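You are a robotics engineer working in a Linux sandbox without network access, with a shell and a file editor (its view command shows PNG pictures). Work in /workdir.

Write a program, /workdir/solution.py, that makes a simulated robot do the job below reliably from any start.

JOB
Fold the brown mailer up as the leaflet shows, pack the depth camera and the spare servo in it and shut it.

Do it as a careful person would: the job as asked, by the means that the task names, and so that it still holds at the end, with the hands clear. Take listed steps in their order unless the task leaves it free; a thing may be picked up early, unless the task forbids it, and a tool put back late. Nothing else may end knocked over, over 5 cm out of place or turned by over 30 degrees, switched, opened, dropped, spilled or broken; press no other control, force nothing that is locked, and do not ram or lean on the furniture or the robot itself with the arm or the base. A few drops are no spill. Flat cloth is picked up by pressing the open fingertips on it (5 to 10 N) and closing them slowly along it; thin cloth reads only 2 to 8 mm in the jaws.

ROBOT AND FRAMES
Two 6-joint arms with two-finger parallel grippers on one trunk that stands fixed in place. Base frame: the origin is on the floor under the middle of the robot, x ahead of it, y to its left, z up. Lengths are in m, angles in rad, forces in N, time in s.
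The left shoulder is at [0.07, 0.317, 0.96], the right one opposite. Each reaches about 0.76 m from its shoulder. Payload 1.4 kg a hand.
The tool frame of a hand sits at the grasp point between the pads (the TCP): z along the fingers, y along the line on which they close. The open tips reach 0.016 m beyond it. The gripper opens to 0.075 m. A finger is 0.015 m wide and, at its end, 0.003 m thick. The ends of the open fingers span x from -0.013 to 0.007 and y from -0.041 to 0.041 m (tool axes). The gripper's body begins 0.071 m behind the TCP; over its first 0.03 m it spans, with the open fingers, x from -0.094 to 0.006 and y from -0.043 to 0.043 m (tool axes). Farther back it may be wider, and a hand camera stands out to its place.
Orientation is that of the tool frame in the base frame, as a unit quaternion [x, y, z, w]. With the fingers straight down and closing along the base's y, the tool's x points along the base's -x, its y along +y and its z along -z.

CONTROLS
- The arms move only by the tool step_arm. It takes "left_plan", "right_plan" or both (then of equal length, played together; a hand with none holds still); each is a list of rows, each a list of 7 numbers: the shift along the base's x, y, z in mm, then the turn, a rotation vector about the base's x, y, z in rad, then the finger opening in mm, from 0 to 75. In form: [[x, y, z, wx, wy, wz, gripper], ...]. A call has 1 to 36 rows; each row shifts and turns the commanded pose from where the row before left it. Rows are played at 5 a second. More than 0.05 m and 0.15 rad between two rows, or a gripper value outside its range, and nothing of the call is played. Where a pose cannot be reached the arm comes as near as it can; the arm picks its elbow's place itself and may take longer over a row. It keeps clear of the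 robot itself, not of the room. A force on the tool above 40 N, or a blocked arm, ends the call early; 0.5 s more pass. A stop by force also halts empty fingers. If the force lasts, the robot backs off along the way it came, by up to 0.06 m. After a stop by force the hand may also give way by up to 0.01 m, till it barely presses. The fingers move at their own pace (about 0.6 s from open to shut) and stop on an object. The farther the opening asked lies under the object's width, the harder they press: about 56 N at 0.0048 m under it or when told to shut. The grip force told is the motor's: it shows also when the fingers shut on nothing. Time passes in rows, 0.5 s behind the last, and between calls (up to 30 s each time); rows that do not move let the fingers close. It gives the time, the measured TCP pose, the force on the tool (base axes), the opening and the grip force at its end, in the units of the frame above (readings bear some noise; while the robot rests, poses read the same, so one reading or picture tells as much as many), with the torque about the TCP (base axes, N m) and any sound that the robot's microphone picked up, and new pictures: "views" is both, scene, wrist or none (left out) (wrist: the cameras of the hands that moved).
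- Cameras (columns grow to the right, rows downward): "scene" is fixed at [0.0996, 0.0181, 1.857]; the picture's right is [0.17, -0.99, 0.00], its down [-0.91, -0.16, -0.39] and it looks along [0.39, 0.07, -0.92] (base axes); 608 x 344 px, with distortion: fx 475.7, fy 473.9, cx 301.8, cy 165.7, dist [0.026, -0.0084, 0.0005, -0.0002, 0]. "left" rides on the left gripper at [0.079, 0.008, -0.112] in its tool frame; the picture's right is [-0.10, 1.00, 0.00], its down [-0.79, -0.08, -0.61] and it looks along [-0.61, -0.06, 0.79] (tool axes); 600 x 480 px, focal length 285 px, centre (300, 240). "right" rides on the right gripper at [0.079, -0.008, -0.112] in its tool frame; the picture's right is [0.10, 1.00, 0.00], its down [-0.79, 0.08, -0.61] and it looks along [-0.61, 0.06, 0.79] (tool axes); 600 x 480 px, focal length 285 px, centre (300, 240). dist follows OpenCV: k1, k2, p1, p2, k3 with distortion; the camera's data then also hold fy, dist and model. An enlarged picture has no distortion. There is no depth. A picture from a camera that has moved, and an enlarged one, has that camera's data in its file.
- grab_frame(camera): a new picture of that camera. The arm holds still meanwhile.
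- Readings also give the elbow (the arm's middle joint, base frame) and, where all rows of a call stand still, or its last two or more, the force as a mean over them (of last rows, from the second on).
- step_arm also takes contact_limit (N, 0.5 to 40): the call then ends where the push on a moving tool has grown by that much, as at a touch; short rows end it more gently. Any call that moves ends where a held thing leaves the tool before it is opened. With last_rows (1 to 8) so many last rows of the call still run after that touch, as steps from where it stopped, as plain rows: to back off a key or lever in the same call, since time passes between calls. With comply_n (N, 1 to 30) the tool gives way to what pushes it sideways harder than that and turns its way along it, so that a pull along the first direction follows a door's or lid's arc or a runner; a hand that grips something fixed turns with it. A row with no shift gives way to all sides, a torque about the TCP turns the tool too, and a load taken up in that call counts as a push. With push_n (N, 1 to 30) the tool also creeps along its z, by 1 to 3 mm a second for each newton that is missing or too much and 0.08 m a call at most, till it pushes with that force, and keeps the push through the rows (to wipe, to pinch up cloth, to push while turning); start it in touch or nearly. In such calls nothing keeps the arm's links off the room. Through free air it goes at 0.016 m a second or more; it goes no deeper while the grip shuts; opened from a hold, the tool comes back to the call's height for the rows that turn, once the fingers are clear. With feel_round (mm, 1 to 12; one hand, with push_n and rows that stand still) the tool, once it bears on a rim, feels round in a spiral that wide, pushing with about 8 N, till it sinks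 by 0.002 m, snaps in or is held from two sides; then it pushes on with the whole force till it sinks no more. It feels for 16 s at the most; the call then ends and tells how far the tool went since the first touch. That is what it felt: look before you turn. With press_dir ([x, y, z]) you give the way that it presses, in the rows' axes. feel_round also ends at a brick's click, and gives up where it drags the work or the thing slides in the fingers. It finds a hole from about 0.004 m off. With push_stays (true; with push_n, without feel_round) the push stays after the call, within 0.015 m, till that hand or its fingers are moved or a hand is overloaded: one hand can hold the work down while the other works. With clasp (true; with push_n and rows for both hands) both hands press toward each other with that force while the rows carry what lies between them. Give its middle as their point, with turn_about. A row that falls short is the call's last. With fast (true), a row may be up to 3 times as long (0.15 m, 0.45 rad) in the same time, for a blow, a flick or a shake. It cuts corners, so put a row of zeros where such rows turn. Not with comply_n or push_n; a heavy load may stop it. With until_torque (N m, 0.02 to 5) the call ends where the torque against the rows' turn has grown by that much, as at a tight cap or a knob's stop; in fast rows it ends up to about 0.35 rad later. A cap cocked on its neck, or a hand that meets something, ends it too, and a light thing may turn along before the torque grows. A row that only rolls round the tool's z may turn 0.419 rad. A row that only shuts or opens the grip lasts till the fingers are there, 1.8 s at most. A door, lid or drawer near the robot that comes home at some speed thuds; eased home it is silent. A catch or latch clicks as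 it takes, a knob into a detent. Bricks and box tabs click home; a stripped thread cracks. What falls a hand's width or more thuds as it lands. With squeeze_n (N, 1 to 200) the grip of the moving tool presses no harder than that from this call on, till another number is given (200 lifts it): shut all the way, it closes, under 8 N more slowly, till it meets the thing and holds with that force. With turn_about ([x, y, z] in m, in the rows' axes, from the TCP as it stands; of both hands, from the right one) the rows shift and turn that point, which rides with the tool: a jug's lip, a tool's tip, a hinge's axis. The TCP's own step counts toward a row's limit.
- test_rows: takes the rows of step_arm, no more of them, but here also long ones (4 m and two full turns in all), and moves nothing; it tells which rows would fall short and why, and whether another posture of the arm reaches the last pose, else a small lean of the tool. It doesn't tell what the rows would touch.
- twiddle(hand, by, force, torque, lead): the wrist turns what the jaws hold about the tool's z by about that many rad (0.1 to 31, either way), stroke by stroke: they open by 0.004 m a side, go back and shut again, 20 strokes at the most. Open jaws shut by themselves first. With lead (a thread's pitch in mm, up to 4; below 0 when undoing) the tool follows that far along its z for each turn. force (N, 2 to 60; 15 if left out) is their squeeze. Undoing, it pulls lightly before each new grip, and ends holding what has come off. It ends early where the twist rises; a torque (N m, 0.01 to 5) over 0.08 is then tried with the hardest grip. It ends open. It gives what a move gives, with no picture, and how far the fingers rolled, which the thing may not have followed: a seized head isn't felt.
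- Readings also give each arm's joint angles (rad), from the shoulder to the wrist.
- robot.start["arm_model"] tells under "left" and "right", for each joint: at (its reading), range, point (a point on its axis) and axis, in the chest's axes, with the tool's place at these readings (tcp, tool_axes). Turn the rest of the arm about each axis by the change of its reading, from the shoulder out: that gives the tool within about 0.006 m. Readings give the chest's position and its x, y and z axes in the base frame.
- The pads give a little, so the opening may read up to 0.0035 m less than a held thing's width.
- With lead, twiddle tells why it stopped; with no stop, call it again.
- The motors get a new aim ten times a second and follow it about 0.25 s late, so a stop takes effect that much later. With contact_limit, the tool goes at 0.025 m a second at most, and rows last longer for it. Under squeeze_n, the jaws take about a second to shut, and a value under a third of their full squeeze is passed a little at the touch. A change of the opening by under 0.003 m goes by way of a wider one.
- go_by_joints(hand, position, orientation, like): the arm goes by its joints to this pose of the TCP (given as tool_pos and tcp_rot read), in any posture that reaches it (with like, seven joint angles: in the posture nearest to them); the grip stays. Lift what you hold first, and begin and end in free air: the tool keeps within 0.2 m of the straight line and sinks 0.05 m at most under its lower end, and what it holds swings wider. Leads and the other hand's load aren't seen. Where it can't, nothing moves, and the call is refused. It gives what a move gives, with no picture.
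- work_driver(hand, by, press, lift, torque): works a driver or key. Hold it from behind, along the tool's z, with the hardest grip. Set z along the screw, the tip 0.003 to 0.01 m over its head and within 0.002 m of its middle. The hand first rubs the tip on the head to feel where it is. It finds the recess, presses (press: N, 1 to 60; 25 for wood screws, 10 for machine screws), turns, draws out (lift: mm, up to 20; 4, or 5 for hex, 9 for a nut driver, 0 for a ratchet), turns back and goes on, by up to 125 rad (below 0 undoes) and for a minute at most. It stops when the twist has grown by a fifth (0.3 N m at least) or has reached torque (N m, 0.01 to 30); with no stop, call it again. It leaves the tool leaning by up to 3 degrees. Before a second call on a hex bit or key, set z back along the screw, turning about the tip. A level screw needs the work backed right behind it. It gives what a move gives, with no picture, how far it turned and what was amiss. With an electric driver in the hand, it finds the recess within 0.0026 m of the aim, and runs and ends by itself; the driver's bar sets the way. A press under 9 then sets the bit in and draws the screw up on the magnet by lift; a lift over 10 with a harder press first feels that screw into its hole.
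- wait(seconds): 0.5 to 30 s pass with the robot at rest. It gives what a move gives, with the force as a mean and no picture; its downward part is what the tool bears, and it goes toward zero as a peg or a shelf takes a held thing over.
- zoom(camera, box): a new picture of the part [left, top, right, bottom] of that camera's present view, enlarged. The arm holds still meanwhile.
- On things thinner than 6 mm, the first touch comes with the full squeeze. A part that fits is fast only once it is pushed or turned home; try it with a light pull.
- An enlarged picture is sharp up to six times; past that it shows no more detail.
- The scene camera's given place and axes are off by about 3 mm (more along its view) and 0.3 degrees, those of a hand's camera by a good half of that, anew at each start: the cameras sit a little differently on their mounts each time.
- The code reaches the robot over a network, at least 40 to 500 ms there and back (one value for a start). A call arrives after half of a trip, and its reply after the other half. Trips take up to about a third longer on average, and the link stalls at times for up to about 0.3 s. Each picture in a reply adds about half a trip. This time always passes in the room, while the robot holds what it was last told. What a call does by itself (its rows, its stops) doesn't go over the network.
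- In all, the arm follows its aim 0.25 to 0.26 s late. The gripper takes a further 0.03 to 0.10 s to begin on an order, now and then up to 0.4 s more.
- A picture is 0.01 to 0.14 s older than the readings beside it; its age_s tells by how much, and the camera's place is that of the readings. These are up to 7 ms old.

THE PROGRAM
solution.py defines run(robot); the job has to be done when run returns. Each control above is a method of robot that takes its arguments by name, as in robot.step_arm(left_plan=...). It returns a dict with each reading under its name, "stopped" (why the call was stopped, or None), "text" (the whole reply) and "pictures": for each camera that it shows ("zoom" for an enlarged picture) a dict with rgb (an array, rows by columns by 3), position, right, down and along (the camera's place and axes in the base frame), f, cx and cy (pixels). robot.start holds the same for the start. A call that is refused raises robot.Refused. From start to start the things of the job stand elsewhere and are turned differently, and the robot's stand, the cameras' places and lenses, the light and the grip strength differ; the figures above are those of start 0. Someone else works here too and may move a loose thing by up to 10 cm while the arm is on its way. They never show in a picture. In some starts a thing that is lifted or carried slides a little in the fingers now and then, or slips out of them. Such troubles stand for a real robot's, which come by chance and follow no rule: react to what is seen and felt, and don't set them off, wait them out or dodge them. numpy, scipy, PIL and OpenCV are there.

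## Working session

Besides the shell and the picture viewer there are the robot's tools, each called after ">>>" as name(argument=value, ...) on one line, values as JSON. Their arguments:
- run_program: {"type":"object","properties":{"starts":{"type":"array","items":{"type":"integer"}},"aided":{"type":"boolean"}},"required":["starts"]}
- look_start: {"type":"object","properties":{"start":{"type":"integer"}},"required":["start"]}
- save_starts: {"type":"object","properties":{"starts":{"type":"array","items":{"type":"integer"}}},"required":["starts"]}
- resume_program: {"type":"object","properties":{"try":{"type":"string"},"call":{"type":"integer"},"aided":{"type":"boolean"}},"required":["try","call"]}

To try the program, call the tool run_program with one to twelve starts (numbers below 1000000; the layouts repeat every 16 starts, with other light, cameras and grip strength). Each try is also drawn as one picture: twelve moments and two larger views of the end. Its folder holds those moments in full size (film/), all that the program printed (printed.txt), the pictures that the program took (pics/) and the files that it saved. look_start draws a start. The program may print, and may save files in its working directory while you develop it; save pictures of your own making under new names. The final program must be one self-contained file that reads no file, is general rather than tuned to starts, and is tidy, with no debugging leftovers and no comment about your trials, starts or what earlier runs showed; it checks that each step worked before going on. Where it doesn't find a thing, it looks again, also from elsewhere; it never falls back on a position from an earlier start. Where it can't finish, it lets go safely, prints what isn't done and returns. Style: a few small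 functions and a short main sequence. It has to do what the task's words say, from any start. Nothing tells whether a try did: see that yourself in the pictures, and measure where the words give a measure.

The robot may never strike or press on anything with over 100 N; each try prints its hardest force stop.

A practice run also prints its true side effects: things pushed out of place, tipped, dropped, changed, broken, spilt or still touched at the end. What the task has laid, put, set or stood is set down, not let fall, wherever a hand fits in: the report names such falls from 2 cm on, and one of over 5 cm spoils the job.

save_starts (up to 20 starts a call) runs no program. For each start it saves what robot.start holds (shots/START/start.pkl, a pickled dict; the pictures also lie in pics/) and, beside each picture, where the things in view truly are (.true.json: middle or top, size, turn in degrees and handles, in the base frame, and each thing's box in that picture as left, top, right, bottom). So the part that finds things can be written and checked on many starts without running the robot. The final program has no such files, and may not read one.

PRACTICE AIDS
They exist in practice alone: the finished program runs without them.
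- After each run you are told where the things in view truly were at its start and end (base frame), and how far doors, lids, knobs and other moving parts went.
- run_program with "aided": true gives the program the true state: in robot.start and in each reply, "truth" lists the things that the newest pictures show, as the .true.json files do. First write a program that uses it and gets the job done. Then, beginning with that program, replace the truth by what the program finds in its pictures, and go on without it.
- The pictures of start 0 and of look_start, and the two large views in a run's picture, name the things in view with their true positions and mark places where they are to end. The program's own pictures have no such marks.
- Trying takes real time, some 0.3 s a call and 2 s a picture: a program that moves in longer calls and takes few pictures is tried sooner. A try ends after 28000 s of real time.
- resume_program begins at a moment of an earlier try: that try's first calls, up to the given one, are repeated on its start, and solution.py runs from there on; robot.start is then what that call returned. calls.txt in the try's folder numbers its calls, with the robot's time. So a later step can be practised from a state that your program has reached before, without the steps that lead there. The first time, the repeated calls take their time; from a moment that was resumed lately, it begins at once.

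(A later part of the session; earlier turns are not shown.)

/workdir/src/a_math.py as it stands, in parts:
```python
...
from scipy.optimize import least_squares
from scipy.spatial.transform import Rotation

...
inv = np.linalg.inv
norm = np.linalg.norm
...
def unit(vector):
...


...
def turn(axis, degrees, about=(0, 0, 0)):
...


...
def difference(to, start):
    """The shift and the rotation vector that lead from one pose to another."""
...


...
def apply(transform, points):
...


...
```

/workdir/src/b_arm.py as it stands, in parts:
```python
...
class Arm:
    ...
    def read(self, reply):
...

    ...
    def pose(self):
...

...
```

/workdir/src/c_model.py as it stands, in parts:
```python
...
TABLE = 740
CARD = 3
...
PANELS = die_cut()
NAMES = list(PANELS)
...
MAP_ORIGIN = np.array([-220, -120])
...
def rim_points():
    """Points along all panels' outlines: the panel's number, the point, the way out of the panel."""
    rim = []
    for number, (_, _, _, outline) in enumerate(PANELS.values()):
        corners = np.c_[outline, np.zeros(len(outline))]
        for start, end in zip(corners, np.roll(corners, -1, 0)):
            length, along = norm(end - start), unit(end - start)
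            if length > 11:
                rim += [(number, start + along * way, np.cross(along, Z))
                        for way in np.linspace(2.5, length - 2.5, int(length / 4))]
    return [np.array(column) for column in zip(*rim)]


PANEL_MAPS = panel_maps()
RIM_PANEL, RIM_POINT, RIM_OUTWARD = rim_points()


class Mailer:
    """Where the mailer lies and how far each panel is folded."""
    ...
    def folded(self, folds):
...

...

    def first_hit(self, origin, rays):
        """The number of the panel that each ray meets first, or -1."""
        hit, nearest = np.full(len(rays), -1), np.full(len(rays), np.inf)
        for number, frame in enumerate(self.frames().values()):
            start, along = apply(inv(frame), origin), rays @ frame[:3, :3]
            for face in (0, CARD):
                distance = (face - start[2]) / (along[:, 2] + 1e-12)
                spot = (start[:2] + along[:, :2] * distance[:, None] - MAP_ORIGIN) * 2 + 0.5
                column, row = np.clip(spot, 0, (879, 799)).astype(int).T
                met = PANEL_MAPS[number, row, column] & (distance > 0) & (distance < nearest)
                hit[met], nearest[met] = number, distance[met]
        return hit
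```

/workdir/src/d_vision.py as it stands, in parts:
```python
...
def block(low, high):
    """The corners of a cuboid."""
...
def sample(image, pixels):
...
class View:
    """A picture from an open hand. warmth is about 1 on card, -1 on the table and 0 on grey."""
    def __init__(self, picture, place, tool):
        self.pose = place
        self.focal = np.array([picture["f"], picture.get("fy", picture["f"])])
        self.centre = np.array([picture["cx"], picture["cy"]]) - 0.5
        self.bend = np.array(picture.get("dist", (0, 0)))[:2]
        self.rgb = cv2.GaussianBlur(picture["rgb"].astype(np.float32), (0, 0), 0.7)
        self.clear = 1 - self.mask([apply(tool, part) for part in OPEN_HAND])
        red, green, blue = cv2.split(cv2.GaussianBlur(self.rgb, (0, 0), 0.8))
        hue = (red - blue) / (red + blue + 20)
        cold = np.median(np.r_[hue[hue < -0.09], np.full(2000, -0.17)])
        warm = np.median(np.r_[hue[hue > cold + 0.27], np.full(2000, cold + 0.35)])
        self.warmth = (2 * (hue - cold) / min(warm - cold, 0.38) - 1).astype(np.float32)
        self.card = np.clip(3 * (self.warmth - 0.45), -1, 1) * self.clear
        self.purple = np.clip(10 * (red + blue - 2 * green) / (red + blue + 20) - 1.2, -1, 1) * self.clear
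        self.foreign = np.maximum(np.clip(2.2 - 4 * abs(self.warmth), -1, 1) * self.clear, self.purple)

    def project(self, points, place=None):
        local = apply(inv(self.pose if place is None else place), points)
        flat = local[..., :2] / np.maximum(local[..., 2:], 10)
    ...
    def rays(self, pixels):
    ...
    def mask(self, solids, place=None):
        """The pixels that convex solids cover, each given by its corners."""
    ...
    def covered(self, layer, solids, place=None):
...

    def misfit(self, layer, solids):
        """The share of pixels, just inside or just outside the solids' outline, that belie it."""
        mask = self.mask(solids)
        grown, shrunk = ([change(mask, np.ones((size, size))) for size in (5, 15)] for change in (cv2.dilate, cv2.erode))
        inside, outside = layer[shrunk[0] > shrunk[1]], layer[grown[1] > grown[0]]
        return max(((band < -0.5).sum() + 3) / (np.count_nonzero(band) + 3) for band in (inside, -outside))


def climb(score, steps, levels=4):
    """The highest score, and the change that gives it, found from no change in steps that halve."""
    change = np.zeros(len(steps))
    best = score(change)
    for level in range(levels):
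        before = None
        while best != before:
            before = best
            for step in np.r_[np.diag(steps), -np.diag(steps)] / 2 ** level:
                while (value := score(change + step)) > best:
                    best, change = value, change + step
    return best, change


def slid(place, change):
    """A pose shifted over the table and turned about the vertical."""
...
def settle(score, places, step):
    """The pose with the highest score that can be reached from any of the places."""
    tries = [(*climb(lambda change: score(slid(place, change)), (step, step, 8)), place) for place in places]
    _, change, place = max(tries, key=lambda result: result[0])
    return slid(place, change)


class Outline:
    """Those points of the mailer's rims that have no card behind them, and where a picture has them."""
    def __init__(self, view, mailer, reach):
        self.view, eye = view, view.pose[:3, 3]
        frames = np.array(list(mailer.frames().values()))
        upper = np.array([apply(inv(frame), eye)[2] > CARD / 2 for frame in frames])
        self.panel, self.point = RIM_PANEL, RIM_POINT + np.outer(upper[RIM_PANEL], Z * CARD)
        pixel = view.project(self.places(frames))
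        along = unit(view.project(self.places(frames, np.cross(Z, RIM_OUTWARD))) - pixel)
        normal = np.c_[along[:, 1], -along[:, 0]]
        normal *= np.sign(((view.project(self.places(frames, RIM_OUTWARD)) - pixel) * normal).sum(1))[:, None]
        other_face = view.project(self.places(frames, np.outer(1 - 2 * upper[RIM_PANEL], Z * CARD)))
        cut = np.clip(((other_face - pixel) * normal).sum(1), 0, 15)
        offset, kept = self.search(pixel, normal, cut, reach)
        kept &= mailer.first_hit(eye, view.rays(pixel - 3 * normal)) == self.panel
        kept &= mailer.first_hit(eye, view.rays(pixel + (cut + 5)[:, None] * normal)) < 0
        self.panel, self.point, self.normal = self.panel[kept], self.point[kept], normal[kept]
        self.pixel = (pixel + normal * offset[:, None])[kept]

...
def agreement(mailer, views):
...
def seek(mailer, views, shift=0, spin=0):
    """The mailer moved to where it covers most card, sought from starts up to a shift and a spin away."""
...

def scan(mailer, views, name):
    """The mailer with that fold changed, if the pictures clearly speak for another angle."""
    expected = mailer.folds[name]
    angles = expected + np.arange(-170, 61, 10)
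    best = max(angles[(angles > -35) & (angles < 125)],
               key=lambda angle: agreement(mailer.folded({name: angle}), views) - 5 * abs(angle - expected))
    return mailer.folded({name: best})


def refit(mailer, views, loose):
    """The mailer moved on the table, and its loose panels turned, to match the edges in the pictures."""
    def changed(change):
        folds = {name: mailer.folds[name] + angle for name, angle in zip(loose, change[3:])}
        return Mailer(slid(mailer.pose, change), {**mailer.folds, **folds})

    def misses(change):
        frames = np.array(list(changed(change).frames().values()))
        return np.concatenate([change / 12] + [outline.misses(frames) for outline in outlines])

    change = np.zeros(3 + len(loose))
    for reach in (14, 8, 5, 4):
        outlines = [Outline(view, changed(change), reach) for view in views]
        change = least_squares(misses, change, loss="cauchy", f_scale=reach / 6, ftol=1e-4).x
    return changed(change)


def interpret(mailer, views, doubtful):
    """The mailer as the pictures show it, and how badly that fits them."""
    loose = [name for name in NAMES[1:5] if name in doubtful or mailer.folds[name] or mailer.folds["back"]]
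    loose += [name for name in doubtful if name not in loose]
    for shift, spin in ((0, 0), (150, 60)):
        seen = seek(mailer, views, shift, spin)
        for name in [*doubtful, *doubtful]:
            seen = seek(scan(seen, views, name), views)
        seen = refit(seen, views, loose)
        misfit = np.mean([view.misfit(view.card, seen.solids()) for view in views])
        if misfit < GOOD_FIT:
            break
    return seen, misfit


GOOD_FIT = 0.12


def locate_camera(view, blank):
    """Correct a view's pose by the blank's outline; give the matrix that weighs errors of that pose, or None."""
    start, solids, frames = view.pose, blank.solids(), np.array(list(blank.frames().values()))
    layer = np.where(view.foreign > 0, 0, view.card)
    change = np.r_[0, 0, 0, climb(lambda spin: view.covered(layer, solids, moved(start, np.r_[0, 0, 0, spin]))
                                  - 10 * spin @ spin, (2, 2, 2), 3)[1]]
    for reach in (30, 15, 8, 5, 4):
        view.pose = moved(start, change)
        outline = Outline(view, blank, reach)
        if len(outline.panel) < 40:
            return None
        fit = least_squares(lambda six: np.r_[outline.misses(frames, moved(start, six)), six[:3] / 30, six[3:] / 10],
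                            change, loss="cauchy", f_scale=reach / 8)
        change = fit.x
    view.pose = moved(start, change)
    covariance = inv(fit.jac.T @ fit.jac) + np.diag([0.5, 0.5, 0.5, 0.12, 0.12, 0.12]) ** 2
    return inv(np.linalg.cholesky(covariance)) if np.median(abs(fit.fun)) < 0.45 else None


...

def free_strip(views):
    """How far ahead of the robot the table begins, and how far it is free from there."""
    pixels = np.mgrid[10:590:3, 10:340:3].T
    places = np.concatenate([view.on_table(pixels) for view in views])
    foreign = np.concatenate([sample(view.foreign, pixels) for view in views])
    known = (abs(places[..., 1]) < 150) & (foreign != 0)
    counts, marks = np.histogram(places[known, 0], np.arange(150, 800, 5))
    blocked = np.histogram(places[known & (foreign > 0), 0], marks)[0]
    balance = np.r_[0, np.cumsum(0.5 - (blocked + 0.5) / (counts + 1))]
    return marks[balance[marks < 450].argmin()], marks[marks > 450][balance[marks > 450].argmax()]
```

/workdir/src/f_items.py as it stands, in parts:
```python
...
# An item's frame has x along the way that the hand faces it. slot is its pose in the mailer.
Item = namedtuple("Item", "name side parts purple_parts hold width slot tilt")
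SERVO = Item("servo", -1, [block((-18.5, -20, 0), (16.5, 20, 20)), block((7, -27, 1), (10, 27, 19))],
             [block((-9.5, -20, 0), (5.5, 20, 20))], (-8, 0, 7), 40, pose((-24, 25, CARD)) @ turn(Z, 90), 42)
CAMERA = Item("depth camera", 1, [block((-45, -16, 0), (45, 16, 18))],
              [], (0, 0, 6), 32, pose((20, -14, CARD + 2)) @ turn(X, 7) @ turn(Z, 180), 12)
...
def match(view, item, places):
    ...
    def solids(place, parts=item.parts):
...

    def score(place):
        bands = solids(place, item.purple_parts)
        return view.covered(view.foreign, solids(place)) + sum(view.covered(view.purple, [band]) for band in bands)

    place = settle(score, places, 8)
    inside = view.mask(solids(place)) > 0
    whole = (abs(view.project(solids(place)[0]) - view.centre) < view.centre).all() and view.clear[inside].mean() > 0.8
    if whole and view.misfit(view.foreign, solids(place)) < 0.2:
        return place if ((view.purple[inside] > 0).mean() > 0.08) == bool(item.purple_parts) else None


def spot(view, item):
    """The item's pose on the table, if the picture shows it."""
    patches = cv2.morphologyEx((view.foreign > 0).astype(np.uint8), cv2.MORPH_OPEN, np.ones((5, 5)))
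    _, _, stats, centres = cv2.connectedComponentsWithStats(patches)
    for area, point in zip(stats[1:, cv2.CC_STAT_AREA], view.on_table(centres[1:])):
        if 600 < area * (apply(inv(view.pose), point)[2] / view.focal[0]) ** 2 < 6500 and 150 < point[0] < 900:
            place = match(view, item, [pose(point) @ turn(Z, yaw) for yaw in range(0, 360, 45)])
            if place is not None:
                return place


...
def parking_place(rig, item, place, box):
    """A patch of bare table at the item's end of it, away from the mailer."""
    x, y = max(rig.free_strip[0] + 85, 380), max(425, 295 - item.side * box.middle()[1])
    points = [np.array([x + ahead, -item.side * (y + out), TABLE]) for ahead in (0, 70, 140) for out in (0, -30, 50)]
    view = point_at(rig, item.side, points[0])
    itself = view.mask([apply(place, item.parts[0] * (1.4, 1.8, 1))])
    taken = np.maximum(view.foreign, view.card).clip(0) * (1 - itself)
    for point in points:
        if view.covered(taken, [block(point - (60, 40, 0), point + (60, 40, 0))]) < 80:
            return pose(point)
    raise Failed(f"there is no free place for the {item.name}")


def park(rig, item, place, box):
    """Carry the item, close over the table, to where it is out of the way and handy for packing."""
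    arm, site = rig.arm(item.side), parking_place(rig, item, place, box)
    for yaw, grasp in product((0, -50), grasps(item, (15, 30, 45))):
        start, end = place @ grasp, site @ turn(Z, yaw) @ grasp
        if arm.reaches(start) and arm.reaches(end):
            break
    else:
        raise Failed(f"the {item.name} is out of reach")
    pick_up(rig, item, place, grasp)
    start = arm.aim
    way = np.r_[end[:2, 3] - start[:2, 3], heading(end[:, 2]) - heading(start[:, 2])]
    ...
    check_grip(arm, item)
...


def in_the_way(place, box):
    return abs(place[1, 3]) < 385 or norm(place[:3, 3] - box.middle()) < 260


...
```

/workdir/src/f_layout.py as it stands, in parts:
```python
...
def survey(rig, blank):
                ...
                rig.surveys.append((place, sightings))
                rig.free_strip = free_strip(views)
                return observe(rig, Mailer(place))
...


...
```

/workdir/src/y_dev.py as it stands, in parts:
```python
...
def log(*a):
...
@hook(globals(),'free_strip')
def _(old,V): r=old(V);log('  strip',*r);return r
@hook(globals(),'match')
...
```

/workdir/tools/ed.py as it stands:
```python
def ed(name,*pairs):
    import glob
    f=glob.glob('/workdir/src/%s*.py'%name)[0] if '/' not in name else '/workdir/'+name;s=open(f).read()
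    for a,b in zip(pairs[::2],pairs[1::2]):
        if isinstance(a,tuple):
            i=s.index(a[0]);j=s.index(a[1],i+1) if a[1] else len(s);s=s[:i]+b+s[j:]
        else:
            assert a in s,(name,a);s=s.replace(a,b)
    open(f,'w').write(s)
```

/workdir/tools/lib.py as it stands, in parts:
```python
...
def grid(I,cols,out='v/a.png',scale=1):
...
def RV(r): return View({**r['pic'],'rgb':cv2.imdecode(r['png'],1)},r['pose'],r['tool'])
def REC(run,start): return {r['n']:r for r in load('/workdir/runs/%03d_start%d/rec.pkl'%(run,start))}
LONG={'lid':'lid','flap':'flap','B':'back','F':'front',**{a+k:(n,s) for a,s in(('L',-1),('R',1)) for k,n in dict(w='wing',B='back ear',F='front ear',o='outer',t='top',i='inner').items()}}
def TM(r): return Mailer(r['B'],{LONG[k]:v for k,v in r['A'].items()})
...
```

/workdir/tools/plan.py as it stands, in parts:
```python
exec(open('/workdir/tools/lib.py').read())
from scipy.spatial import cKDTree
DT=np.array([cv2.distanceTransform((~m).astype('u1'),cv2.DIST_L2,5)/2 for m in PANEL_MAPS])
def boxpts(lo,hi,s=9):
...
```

View /workdir/v/a.png

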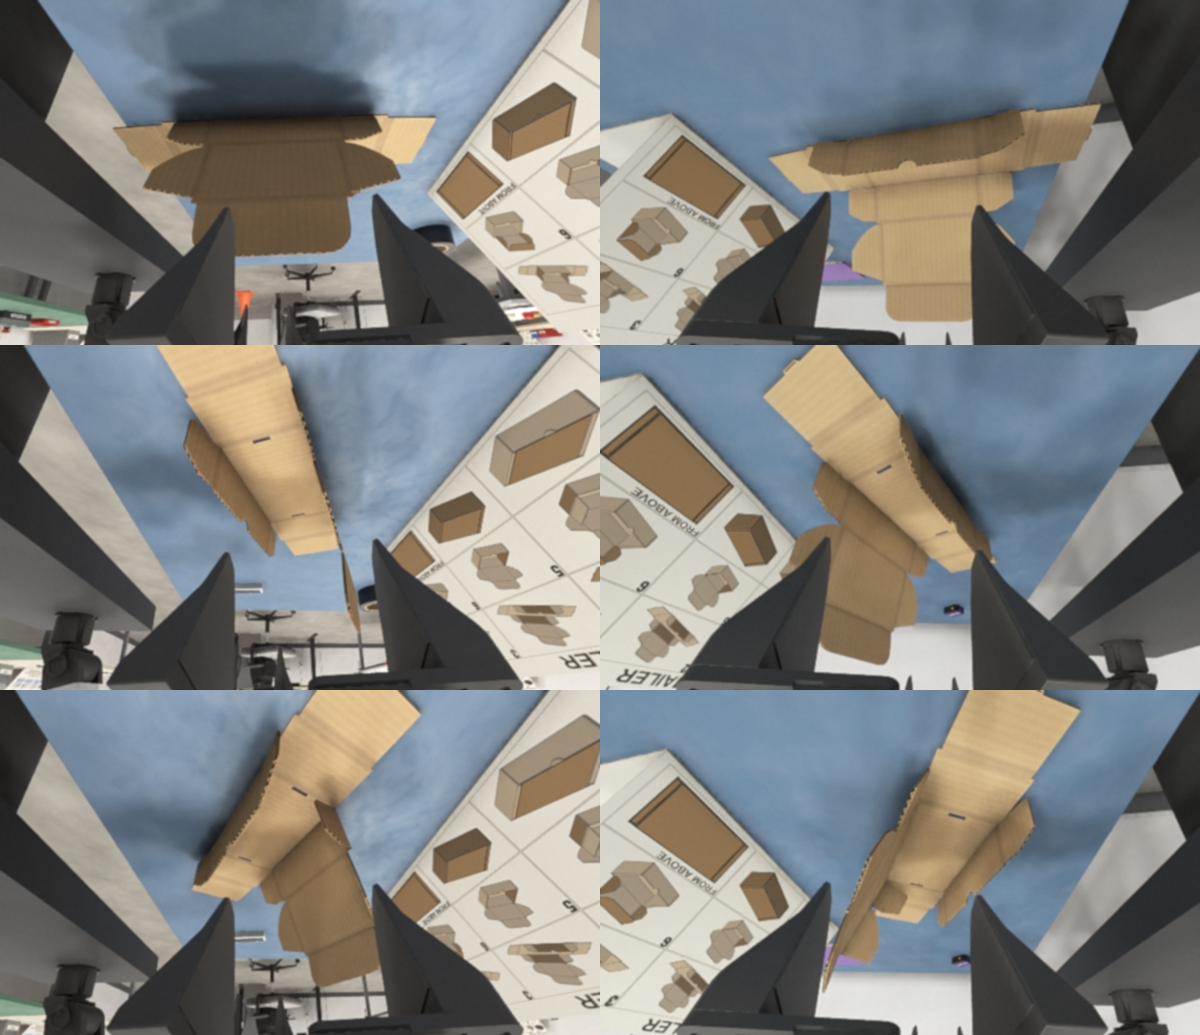

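```bash
cd /workdir && python3 - <<'E'
exec(open('tools/ed.py').read())
ed('c_model',('    def first_hit',None),'''
def first_hit(frames, origin, rays, faces=(0, CARD)):
    """The number of the panel that each ray meets first, or -1, and how far along the ray that is."""
    start = np.einsum("pi,pij->pj", origin - frames[:, :3, 3], frames[:, :3, :3]).T[..., None]
    along = np.moveaxis(frames[:, :3, :3], 2, 0) @ rays.T
    distances = []
    for face in faces:
        distance = (face - start[2]) / (along[2] + 1e-12)
        column, row = (np.clip((start[axis] + along[axis] * distance - MAP_ORIGIN[axis]) * 2 + 0.5, 0, last).astype(int)
                       for axis, last in enumerate((879, 799)))
        met = PANEL_MAPS[np.arange(len(frames))[:, None], row, column] & (distance > 0)
        distances.append(np.where(met, distance, np.inf))
    distances = np.min(distances, 0)
    nearest = distances.min(0)
    return np.where(nearest < np.inf, distances.argmin(0), -1), nearest
''')
ed('d_vision',"mailer.first_hit(eye, view.rays(pixel - 3 * normal)) ==","first_hit(frames, eye, view.rays(pixel - 3 * normal))[0] ==",
"mailer.first_hit(eye, view.rays(pixel + (cut + 5)[:, None] * normal)) <","first_hit(frames, eye, view.rays(pixel + (cut + 5)[:, None] * normal))[0] <",
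"* self.clear, self.purple)\n","""* self.clear, self.purple)
        down, across = np.gradient(np.log(self.rgb[..., 0] + 20))
        self.grain = cv2.GaussianBlur(np.dstack([across ** 2 - down ** 2, 2 * across * down, self.clear]), (0, 0), 1.3)
""",
"    def misfit(self",'''    def rim_support(self, frames):
        """How much of the panels' visible rims lies on edges in the picture, less how much doesn't, in pixels."""
        eye, own = self.pose[:3, 3], frames[RIM_PANEL]
        points = np.einsum("nij,nj->ni", own[:, :3, :3], RIM_POINT + Z * CARD / 2) + own[:, :3, 3]
        visible = first_hit(frames, eye, points - eye, [CARD / 2])[1] > 0.985
        pixel = self.project(points[visible])
        along = np.einsum("nij,nj->ni", own[visible, :3, :3], RIM_ALONG[visible])
        across, down = unit(self.project(points[visible] + along) - pixel).T
        straight, slant, clear = sample(self.grain, pixel[None])[0].T
        strength = np.sqrt(np.maximum(straight * (down ** 2 - across ** 2) - slant * 2 * across * down, 0))
        pairs = cKDTree(pixel).query_pairs(8, output_type="ndarray")
        overlap = 1 - norm(pixel[pairs[:, 0]] - pixel[pairs[:, 1]], axis=1) / 8
        crowd = 1 + np.bincount(pairs.ravel(), overlap.repeat(2), len(pixel))
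        return (8 * clear / crowd * (strength / (strength + 0.015) - 0.4)).sum()

    def misfit(self''',
"np.cross(Z, RIM_OUTWARD)","RIM_ALONG",
('def scan(','def refit('),'''def evidence(mailer, views):
    frames = np.array(list(mailer.frames().values()))
    return agreement(mailer, views) + 8 * sum(view.rim_support(frames) for view in views)


def scan(mailer, views, name, expected):
    """The mailer with that fold as the pictures have it; without clear evidence, as expected."""
    def score(angle):
        return evidence(mailer.folded({name: angle}), views) - 15 * abs(angle - expected) ** 0.5

    rough = max(np.arange(-45, 126, 5), key=score)
    return mailer.folded({name: max(rough + np.arange(-3, 3.1, 1.5), key=score)})


''',
('def interpret(','def locate_camera'),'''def interpret(mailer, views, doubtful):
    """The mailer as the pictures show it, and how badly that fits them."""
    spine = [name for name in NAMES[1:5] if name in doubtful or mailer.folds[name] or mailer.folds["back"]]
    seen = mailer
    for shift, spin, names in ((0, 0, [*doubtful, *doubtful]), (150, 60, NAMES[1:] * bool(spine))):
        seen = refit(seek(seen, views, shift, spin), views, spine)
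        for name in names:
            seen = scan(seen, views, name, mailer.folds[name])
        seen = refit(seen, views, spine)
        misfit = np.mean([view.misfit(view.card, seen.solids()) for view in views])
        if misfit < 0.05:
            break
    return seen, misfit


GOOD_FIT = 0.2


''',"change / 12]","change[:3] / 12, change[3:] / 4]")
ed('c_model',"RIM_PANEL, RIM_POINT, RIM_OUTWARD = rim_points()\n","RIM_PANEL, RIM_POINT, RIM_ALONG = rim_points()\nRIM_OUTWARD = np.cross(RIM_ALONG, Z)\n","np.cross(along, Z))","along)","the way out of the panel","the way along the outline")
ed('a_math',"from scipy.spatial.transform","from scipy.spatial import cKDTree\nfrom scipy.spatial.transform")
E
cat > tools/v5.py <<'E'
exec(open('/workdir/tools/lib.py').read())
import time
A=REC(53,6)
for n,names in((138,'B LB RB'),(153,'F LF RF'),(168,'F LF RF'),(178,'F LF RF'),(208,'B LB LF Lw'),(238,'B RB RF LB LF Lw'),(276,'B RB RF'),(385,'B Ro'),(412,'Lo Lw Rw'),(444,'Ro Rt Ri'),(507,'Ro Rt Ri')):
    V=[RV(A[k]) for k in(n-1,n)];T=TM(A[n]);U=dict(B=80,F=91,LB=-11,RB=-11,LF=-30,RF=-30,Lw=0,Rw=90,Lo=48,Ro=48 if n<400 else 90,Rt=82,Ri=97)
    if n>200:U.update(LB=95,RB=95,LF=95,RF=95)
    M=T.folded({LONG[k]:U[k] for k in names.split()});t=time.time();S,mf=interpret(M,V,[LONG[k] for k in names.split()])
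    print(n,difference(S.pose,T.pose)[[0,1,5]],'mf%.2f t%.1f'%(mf,time.time()-t),*['%s=%.0f/%.0f'%(k,S.folds[m],T.folds[m]) for k,m in LONG.items() if k in names.split() or abs(S.folds[m]-T.folds[m])>4],'dE %.0f'%(evidence(S,V)-evidence(refit(T,V,[]),V)))
E
python3 tools/v5.py
```

```text
138 [0.  2.3 0.8] mf0.01 t3.0 B=82/83 LB=-2/-1 RB=2/-1 dE 86
153 [1.  1.5 0.9] mf0.01 t2.9 lid=6/-1 flap=8/15 F=83/76 LF=-5/-1 RF=-4/-1 dE -1230
168 [0.7 2.  0.2] mf0.01 t2.9 lid=7/-1 flap=8/15 F=92/85 LF=-8/-8 RF=-8/-8 dE -880
178 [0.4 1.7 0.2] mf0.02 t2.9 F=82/85 LF=-8/-8 RF=-8/-8 dE -457
208 [ 0.4  2.1 -0. ] mf0.01 t3.6 B=69/69 Lw=63/55 LB=88/78 LF=-5/-8 dE -678
238 [1.2 1.6 0.6] mf0.00 t4.8 B=79/79 Lw=50/55 LB=84/78 LF=-6/-8 RB=14/13 RF=95/102 dE -484
276 [1.1 1.7 0.3] mf0.00 t2.7 B=68/68 RB=95/89 RF=102/103 dE -226
385 [ 0.4  3.1 -0.3] mf0.02 t2.0 B=77/77 Ro=50/49 dE -698
412 [-0.1  2.9 -0.1] mf0.00 t2.7 flap=6/10 Lw=18/20 Lo=53/52 Rw=0/0 dE -145
444 [ 0.5  3.2 -0. ] mf0.03 t2.7 Ro=54/52 Rt=14/38 Ri=96/74 dE -677
507 [0.7 3.2 0.3] mf0.03 t2.7 Ro=55/53 Rt=14/38 Ri=96/73 dE -684
```

```bash
cd /workdir && python3 - <<'E'
exec(open('tools/ed.py').read())
ed('d_vision',('def scan(','def locate_camera'),'''def refold(mailer, views, expected, doubtful):
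    """The mailer with its folds as the pictures have them; without clear evidence, as expected."""
    def score(folds):
        trial = mailer.folded(folds)
        return evidence(trial, views) - 15 * sum(abs(trial.folds[name] - expected[name]) ** 0.5 for name in expected)

    for name in doubtful:
        mailer = mailer.folded(max(({name: angle} for angle in [mailer.folds[name], *range(-45, 126, 5)]), key=score))
    loose = [name for name in NAMES[1:] if name in doubtful or name in NAMES[1:5] and expected["back"] > 30]
    steps = [[name == moving for name in loose] for moving in loose]
    steps += [[(name == moving) - 1.5 * (PANELS[name][0] == moving) for name in loose]
              for moving in loose if moving in ("back", "lid")]
    angles = np.array([mailer.folds[name] for name in loose])
    if loose:
        angles = angles + climb(lambda change: score(dict(zip(loose, angles + change))), 3.0 * np.array(steps), 2)[1]
    return mailer.folded(dict(zip(loose, angles)))


def refit(mailer, views):
    """The mailer moved on the table to match its outline in the pictures."""
    def misses(change):
        frames = slid(mailer.pose, change) @ panels
        return np.concatenate([change / 12] + [outline.misses(frames) for outline in outlines])

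    change, panels = np.zeros(3), inv(mailer.pose) @ np.array(list(mailer.frames().values()))
    for reach in (10, 5, 4):
        outlines = [Outline(view, Mailer(slid(mailer.pose, change), mailer.folds), reach) for view in views]
        change = least_squares(misses, change, loss="cauchy", f_scale=reach / 6, ftol=1e-4).x
    return Mailer(slid(mailer.pose, change), mailer.folds)


def interpret(mailer, views, doubtful):
    """The mailer as the pictures show it, and how badly that fits them."""
    seen = mailer
    for shift, spin, names in ((0, 0, doubtful), (150, 60, NAMES[1:] if mailer.folds["back"] > 30 else doubtful)):
        seen = refit(seek(seen, views, shift, spin), views)
        for _ in range(2):
            seen = refit(refold(seen, views, mailer.folds, names), views)
        misfit = np.mean([view.misfit(view.card, seen.solids()) for view in views])
        if misfit < 0.05:
            break
    return seen, misfit


''',"    change = np.zeros(len(steps))\n","    change = np.zeros(len(steps[0]))\n","np.r_[np.diag(steps), -np.diag(steps)]","np.r_[steps, -steps]","(step, step, 8))","np.diag((step, step, 8)))","(2, 2, 2), 3)","2 * np.eye(3), 3)",
('def free_strip(',None),'''def free_strip(views, blank):
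    """How far ahead of the robot the table begins, and how far it is free from there."""
    marks = np.arange(150, 760, 5)
    places = np.array([[(x, y, TABLE) for y in range(-140, 141, 5)] for x in marks])
    bare = np.zeros(places.shape[:2])
    for view in views:
        free = (view.warmth < -0.5) | (cv2.dilate(view.mask(blank.solids()), np.ones((7, 7))) > 0)
        bare += sample(np.float32(2 * free - 1) * view.clear, view.project(places))
    balance = np.cumsum((bare > 0).sum(1) - 3 * (bare < 0).sum(1))
    return marks[balance[marks < 450].argmin()], marks[marks > 450][balance[marks > 450].argmax()]
''')
ed('e_hands',"GOOD_FIT","0.2")
ed('f_layout',"free_strip(views)","free_strip(views, Mailer(place))")
ed('y_dev',"def _(old,V): r=old(V)","def _(old,*V): r=old(*V)")
ed('f_items',("    def score(place):","def spot("),'''    def score(place):
        bands = sum(view.covered(view.purple, [band]) for band in solids(place, item.purple_parts))
        return 2 * (view.covered(view.foreign, solids(place)) + bands) - view.covered(view.foreign, solids(place, around))

    around = [part + np.sign(part - part.mean(0)) * (9, 9, 0) for part in item.parts]
    place = settle(score, places, 8)
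    inside = view.mask(solids(place)) > 0
    whole = (abs(view.project(solids(place)[0]) - view.centre) < view.centre).all() and view.clear[inside].mean() > 0.8
    if not whole or view.misfit(view.foreign, solids(place)) > 0.25:
        return None
    right_colour = ((view.purple[inside] > 0).mean() > 0.08) == bool(item.purple_parts)
    on_table = (view.warmth[view.mask(solids(place, around)) > inside] < -0.5).mean() > 0.3
    return place if right_colour and on_table == (place[2, 3] < TABLE + 1) else None


''',"product((0, -50), grasps","product((0, -45, -70), grasps","max(425, 295","max(402, 295","for out in (0, -30, 50)","for out in (0, 50)","< 385 or","< 382 or")
E
python3 tools/v5.py
cat > tools/v6.py <<'E'
exec(open('/workdir/tools/lib.py').read())
_m=View.misfit
def m(s,*a): s.mf=_m(s,*a);return s.mf
View.misfit=m
for s,ns in((0,(29,31,35,45,47,55,59)),(5,(29,33,38,42,53,55,59,69)),(6,(29,31,35,45,47))):
    A=REC(53,s)
    for n in ns:
        r=A[n];v=RV(r);v.mf=-1;it=SERVO if r.get('item','servo')=='servo' else CAMERA;P=spot(v,it);T=r['items'][it.name[-5:]][0]
        print(s,n,it.name[:5],None if P is None else difference(P,T)[[0,1,5]],'%.2f'%v.mf,end=' | ')
    V=[RV(A[n]) for n in A if n<=24];B=Mailer(A[27]['B'])
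    print('\nstrip',free_strip([v for v in V if locate_camera(v,B) is not None],B))
A=REC(53,5);I=[]
for n in(29,33,42,53):
    v=RV(A[n]);T=pose((-4,0,0))@A[n]['items']['servo'][0];u=v.project(T[:3,3]).astype(int);im=cv2.resize(v.rgb[u[1]-45:u[1]+55,u[0]-50:u[0]+50],None,fx=3,fy=3).clip(0,170)*1.5
    for p in SERVO.parts+SERVO.purple_parts:cv2.polylines(im,[cv2.convexHull(((v.project(apply(T,p))-u+(50,45))*3+1).astype('i4'))],1,(255,0,0))
    I.append(im)
grid(I,4)
E
python3 tools/v6.py
```

```text
0 29 servo [4.4 4.9 5. ] 0.04 | 0 31 depth [  3.2   1.3 180. ] 0.00 | 0 35 depth [   1.8    3.9 -179. ] 0.00 | 0 45 depth [   5.1    3.2 -180. ] 0.00 | 0 47 depth None 0.49 | 0 55 depth [   6.3    4.2 -179. ] 0.01 | 0 59 depth [390.6 653.  -93. ] 0.13 | 
strip (np.int64(300), np.int64(720))
5 29 servo [-3.1 -0.5  0. ] 0.01 | 5 33 servo [-2.3 -3.4  1. ] 0.20 | 5 38 servo [-2.5 -2.5 -1. ] 0.01 | 5 42 servo [-2.5 -4.5  0. ] 0.12 | 5 53 servo [-3.8 -0.3 -1. ] 0.01 | 5 55 depth [  -5.3   -0.7 -180. ] 0.00 | 5 59 depth [  -6.9    2.5 -180. ] 0.07 | 5 69 depth [  -5.4    0.6 -180. ] 0.00 | 
strip (np.int64(150), np.int64(570))
6 29 servo None -1.00 | 6 31 servo [2.5 1.4 4. ] 0.07 | 6 35 servo [3.2 0.2 4. ] 0.20 | 6 45 servo [ -3.2   3.3 180. ] 0.02 | 6 47 depth [  0.8   2.3 180. ] 0.00 | 
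strip (np.int64(200), np.int64(660))Traceback (most recent call last):
  File "/workdir/tools/v5.py", line 8, in <module>
    print(n,difference(S.pose,T.pose)[[0,1,5]],'mf%.2f t%.1f'%(mf,time.time()-t),*['%s=%.0f/%.0f'%(k,S.folds[m],T.folds[m]) for k,m in LONG.items() if k in names.split() or abs(S.folds[m]-T.folds[m])>4],'dE %.0f'%(evidence(S,V)-evidence(refit(T,V,[]),V)))
                                                                                                                                                                                                                                             ~~~~~^^^^^^^^
TypeError: refit() takes 2 positional arguments but 3 were given
```

View /workdir/v/a.png

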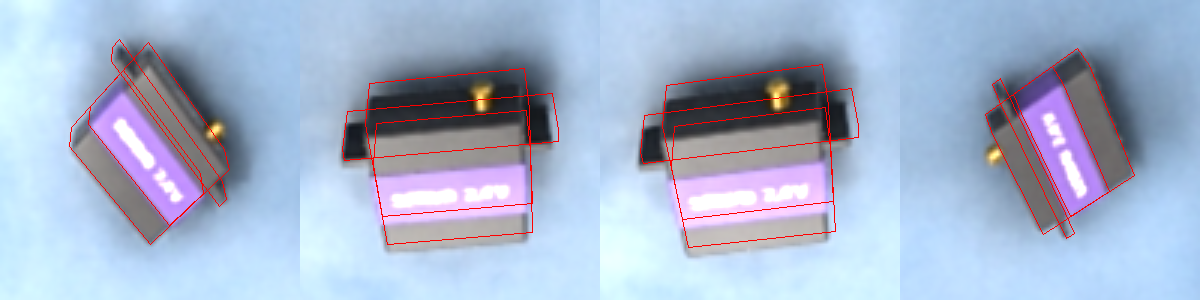

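```bash
cd /workdir && python3 - <<'E'
exec(open('tools/ed.py').read())
ed('f_items',("Item = namedtuple","ITEMS ="),'''Item = namedtuple("Item", "name side parts purple brass hold width slot tilt")
SERVO = Item("servo", -1, [block((-18.5, -20, 0), (16.5, 20, 20)), block((7, -27, 1), (10, 27, 19))],
             [block((-9.5, -20, 0), (5.5, 20, 20))], [block((17, -12, 7), (22, -6, 13))],
             (-8, 0, 7), 40, pose((-24, 25, CARD)) @ turn(Z, 90), 42)
CAMERA = Item("depth camera", 1, [block((-45, -16, 0), (45, 16, 18))], [], [],
              (0, 0, 6), 32, pose((20, -14, CARD + 2)) @ turn(X, 7) @ turn(Z, 180), 12)
''',"""        bands = sum(view.covered(view.purple, [band]) for band in solids(place, item.purple_parts))
        return 2 * (view.covered(view.foreign, solids(place)) + bands) - view.covered(view.foreign, solids(place, around))

""","""        return sum(weight * view.covered(layer, solids(place, parts)) for weight, layer, parts in cues if parts)

""","    place = settle(score, places, 8)\n","""    cues = (2, view.foreign, item.parts), (-1, view.foreign, around), (1, view.purple, item.purple), (5, view.card, item.brass)
    place = settle(score, places, 8)
    place = settle(score, [slid(place, (0, 0, yaw)) for yaw in (-5, 5, 175, 185)], 4)
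""","item.purple_parts","item.purple","< -0.5).mean() > 0.3","< -0.5).mean() > 0.45",
"""        if 600 < area * (apply(inv(view.pose), point)[2] / view.focal[0]) ** 2 < 6500 and 150 < point[0] < 900:""",
"""        size = area * (apply(inv(view.pose), point)[2] / view.focal[0]) ** 2
        if 600 < size < 6500 and point[0] > 150 and norm(point[:2] - (60, -300 * item.side)) < 760:""")
E
sed -i 's/refit(T,V,\[\])/refit(T,V)/' tools/v5.py; python3 tools/v5.py; python3 tools/v6.py
```

```text
138 [-0.1  1.2  0.5] mf0.01 t2.5 flap=22/17 B=82/83 LB=3/-1 RB=-1/-1 dE 199
153 [0.8 1.4 0.9] mf0.00 t2.5 F=77/76 LF=0/-1 RF=-2/-1 dE 101
168 [0.5 1.9 0.2] mf0.00 t3.5 F=88/85 LF=-7/-8 RF=-6/-8 dE 82
178 [0.1 2.1 0.2] mf0.01 t4.2 F=86/85 LF=-7/-8 RF=-8/-8 dE 231
208 [0.5 2.1 0. ] mf0.00 t4.4 B=70/69 Lw=55/55 LB=80/78 LF=-6/-8 dE 150
238 [1.3 2.1 0.5] mf0.00 t6.2 B=80/79 Lw=50/55 LB=84/78 LF=-6/-8 RB=14/13 RF=102/102 dE 511
276 [1.1 1.7 0.3] mf0.00 t3.8 B=68/68 RB=95/89 RF=104/103 dE 70
385 [ 0.5  2.9 -0.2] mf0.00 t3.1 B=78/77 Ro=50/49 dE 227
412 [-0.4  2.9 -0.2] mf0.00 t3.7 Lw=20/20 Lo=53/52 Rw=0/0 dE 316
444 [2.5 2.9 1. ] mf0.01 t4.5 Ro=55/52 Rt=20/38 Ri=89/74 dE -296
507 [3.4 2.8 1.5] mf0.01 t4.1 Ro=55/53 Rt=13/38 Ri=97/73 dE -776
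0 29 servo [2.4 2.4 0. ] 0.05 | 0 31 depth [  2.7   0.8 179. ] 0.00 | 0 35 depth [  2.8   3.9 180. ] 0.00 | 0 45 depth [   5.6    2.7 -179. ] 0.00 | 0 47 depth None -1.00 | 0 55 depth [   6.8    4.2 -179. ] 0.00 | 0 59 depth None -1.00 | 
strip (np.int64(300), np.int64(720))
5 29 servo [-3.1 -0.5 -1. ] 0.01 | 5 33 servo [-2.3 -3.4 -1. ] 0.20 | 5 38 servo [-2.5 -2.  -1. ] 0.01 | 5 42 servo [-2.  -4.5 -2. ] 0.11 | 5 53 servo [-3.8  0.2 -1. ] 0.01 | 5 55 depth [  -5.3   -0.7 -180. ] 0.00 | 5 59 depth [  -7.4    2.5 -180. ] 0.09 | 5 69 depth [  -4.9    0.6 -180. ] 0.00 | 
strip (np.int64(150), np.int64(570))
6 29 servo None -1.00 | 6 31 servo [3.5 1.9 2. ] 0.05 | 6 35 servo [ 2.2  0.2 -3. ] 0.25 | 6 45 servo [-1.2  1.3  1. ] 0.02 | 6 47 depth [  0.3   1.8 180. ] 0.00 | 
strip (np.int64(200), np.int64(660))Traceback (most recent call last):
  File "/workdir/tools/v6.py", line 15, in <module>
    for p in SERVO.parts+SERVO.purple_parts:cv2.polylines(im,[cv2.convexHull(((v.project(apply(T,p))-u+(50,45))*3+1).astype('i4'))],1,(255,0,0))
                         ^^^^^^^^^^^^^^^^^^
AttributeError: 'Item' object has no attribute 'purple_parts'
```

```bash
cd /workdir && ls && wc -l src/*
```

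```text
calib.pkl
exp
old
pics
runs
shots
solution.py
src
start0
tools
v
   88 src/a_math.py
  194 src/b_arm.py
  124 src/c_model.py
  275 src/d_vision.py
  137 src/e_hands.py
  159 src/f_items.py
   88 src/f_layout.py
  170 src/g_steps.py
   83 src/h_close.py
  118 src/i_main.py
  105 src/y_dev.py
 1541 total
```

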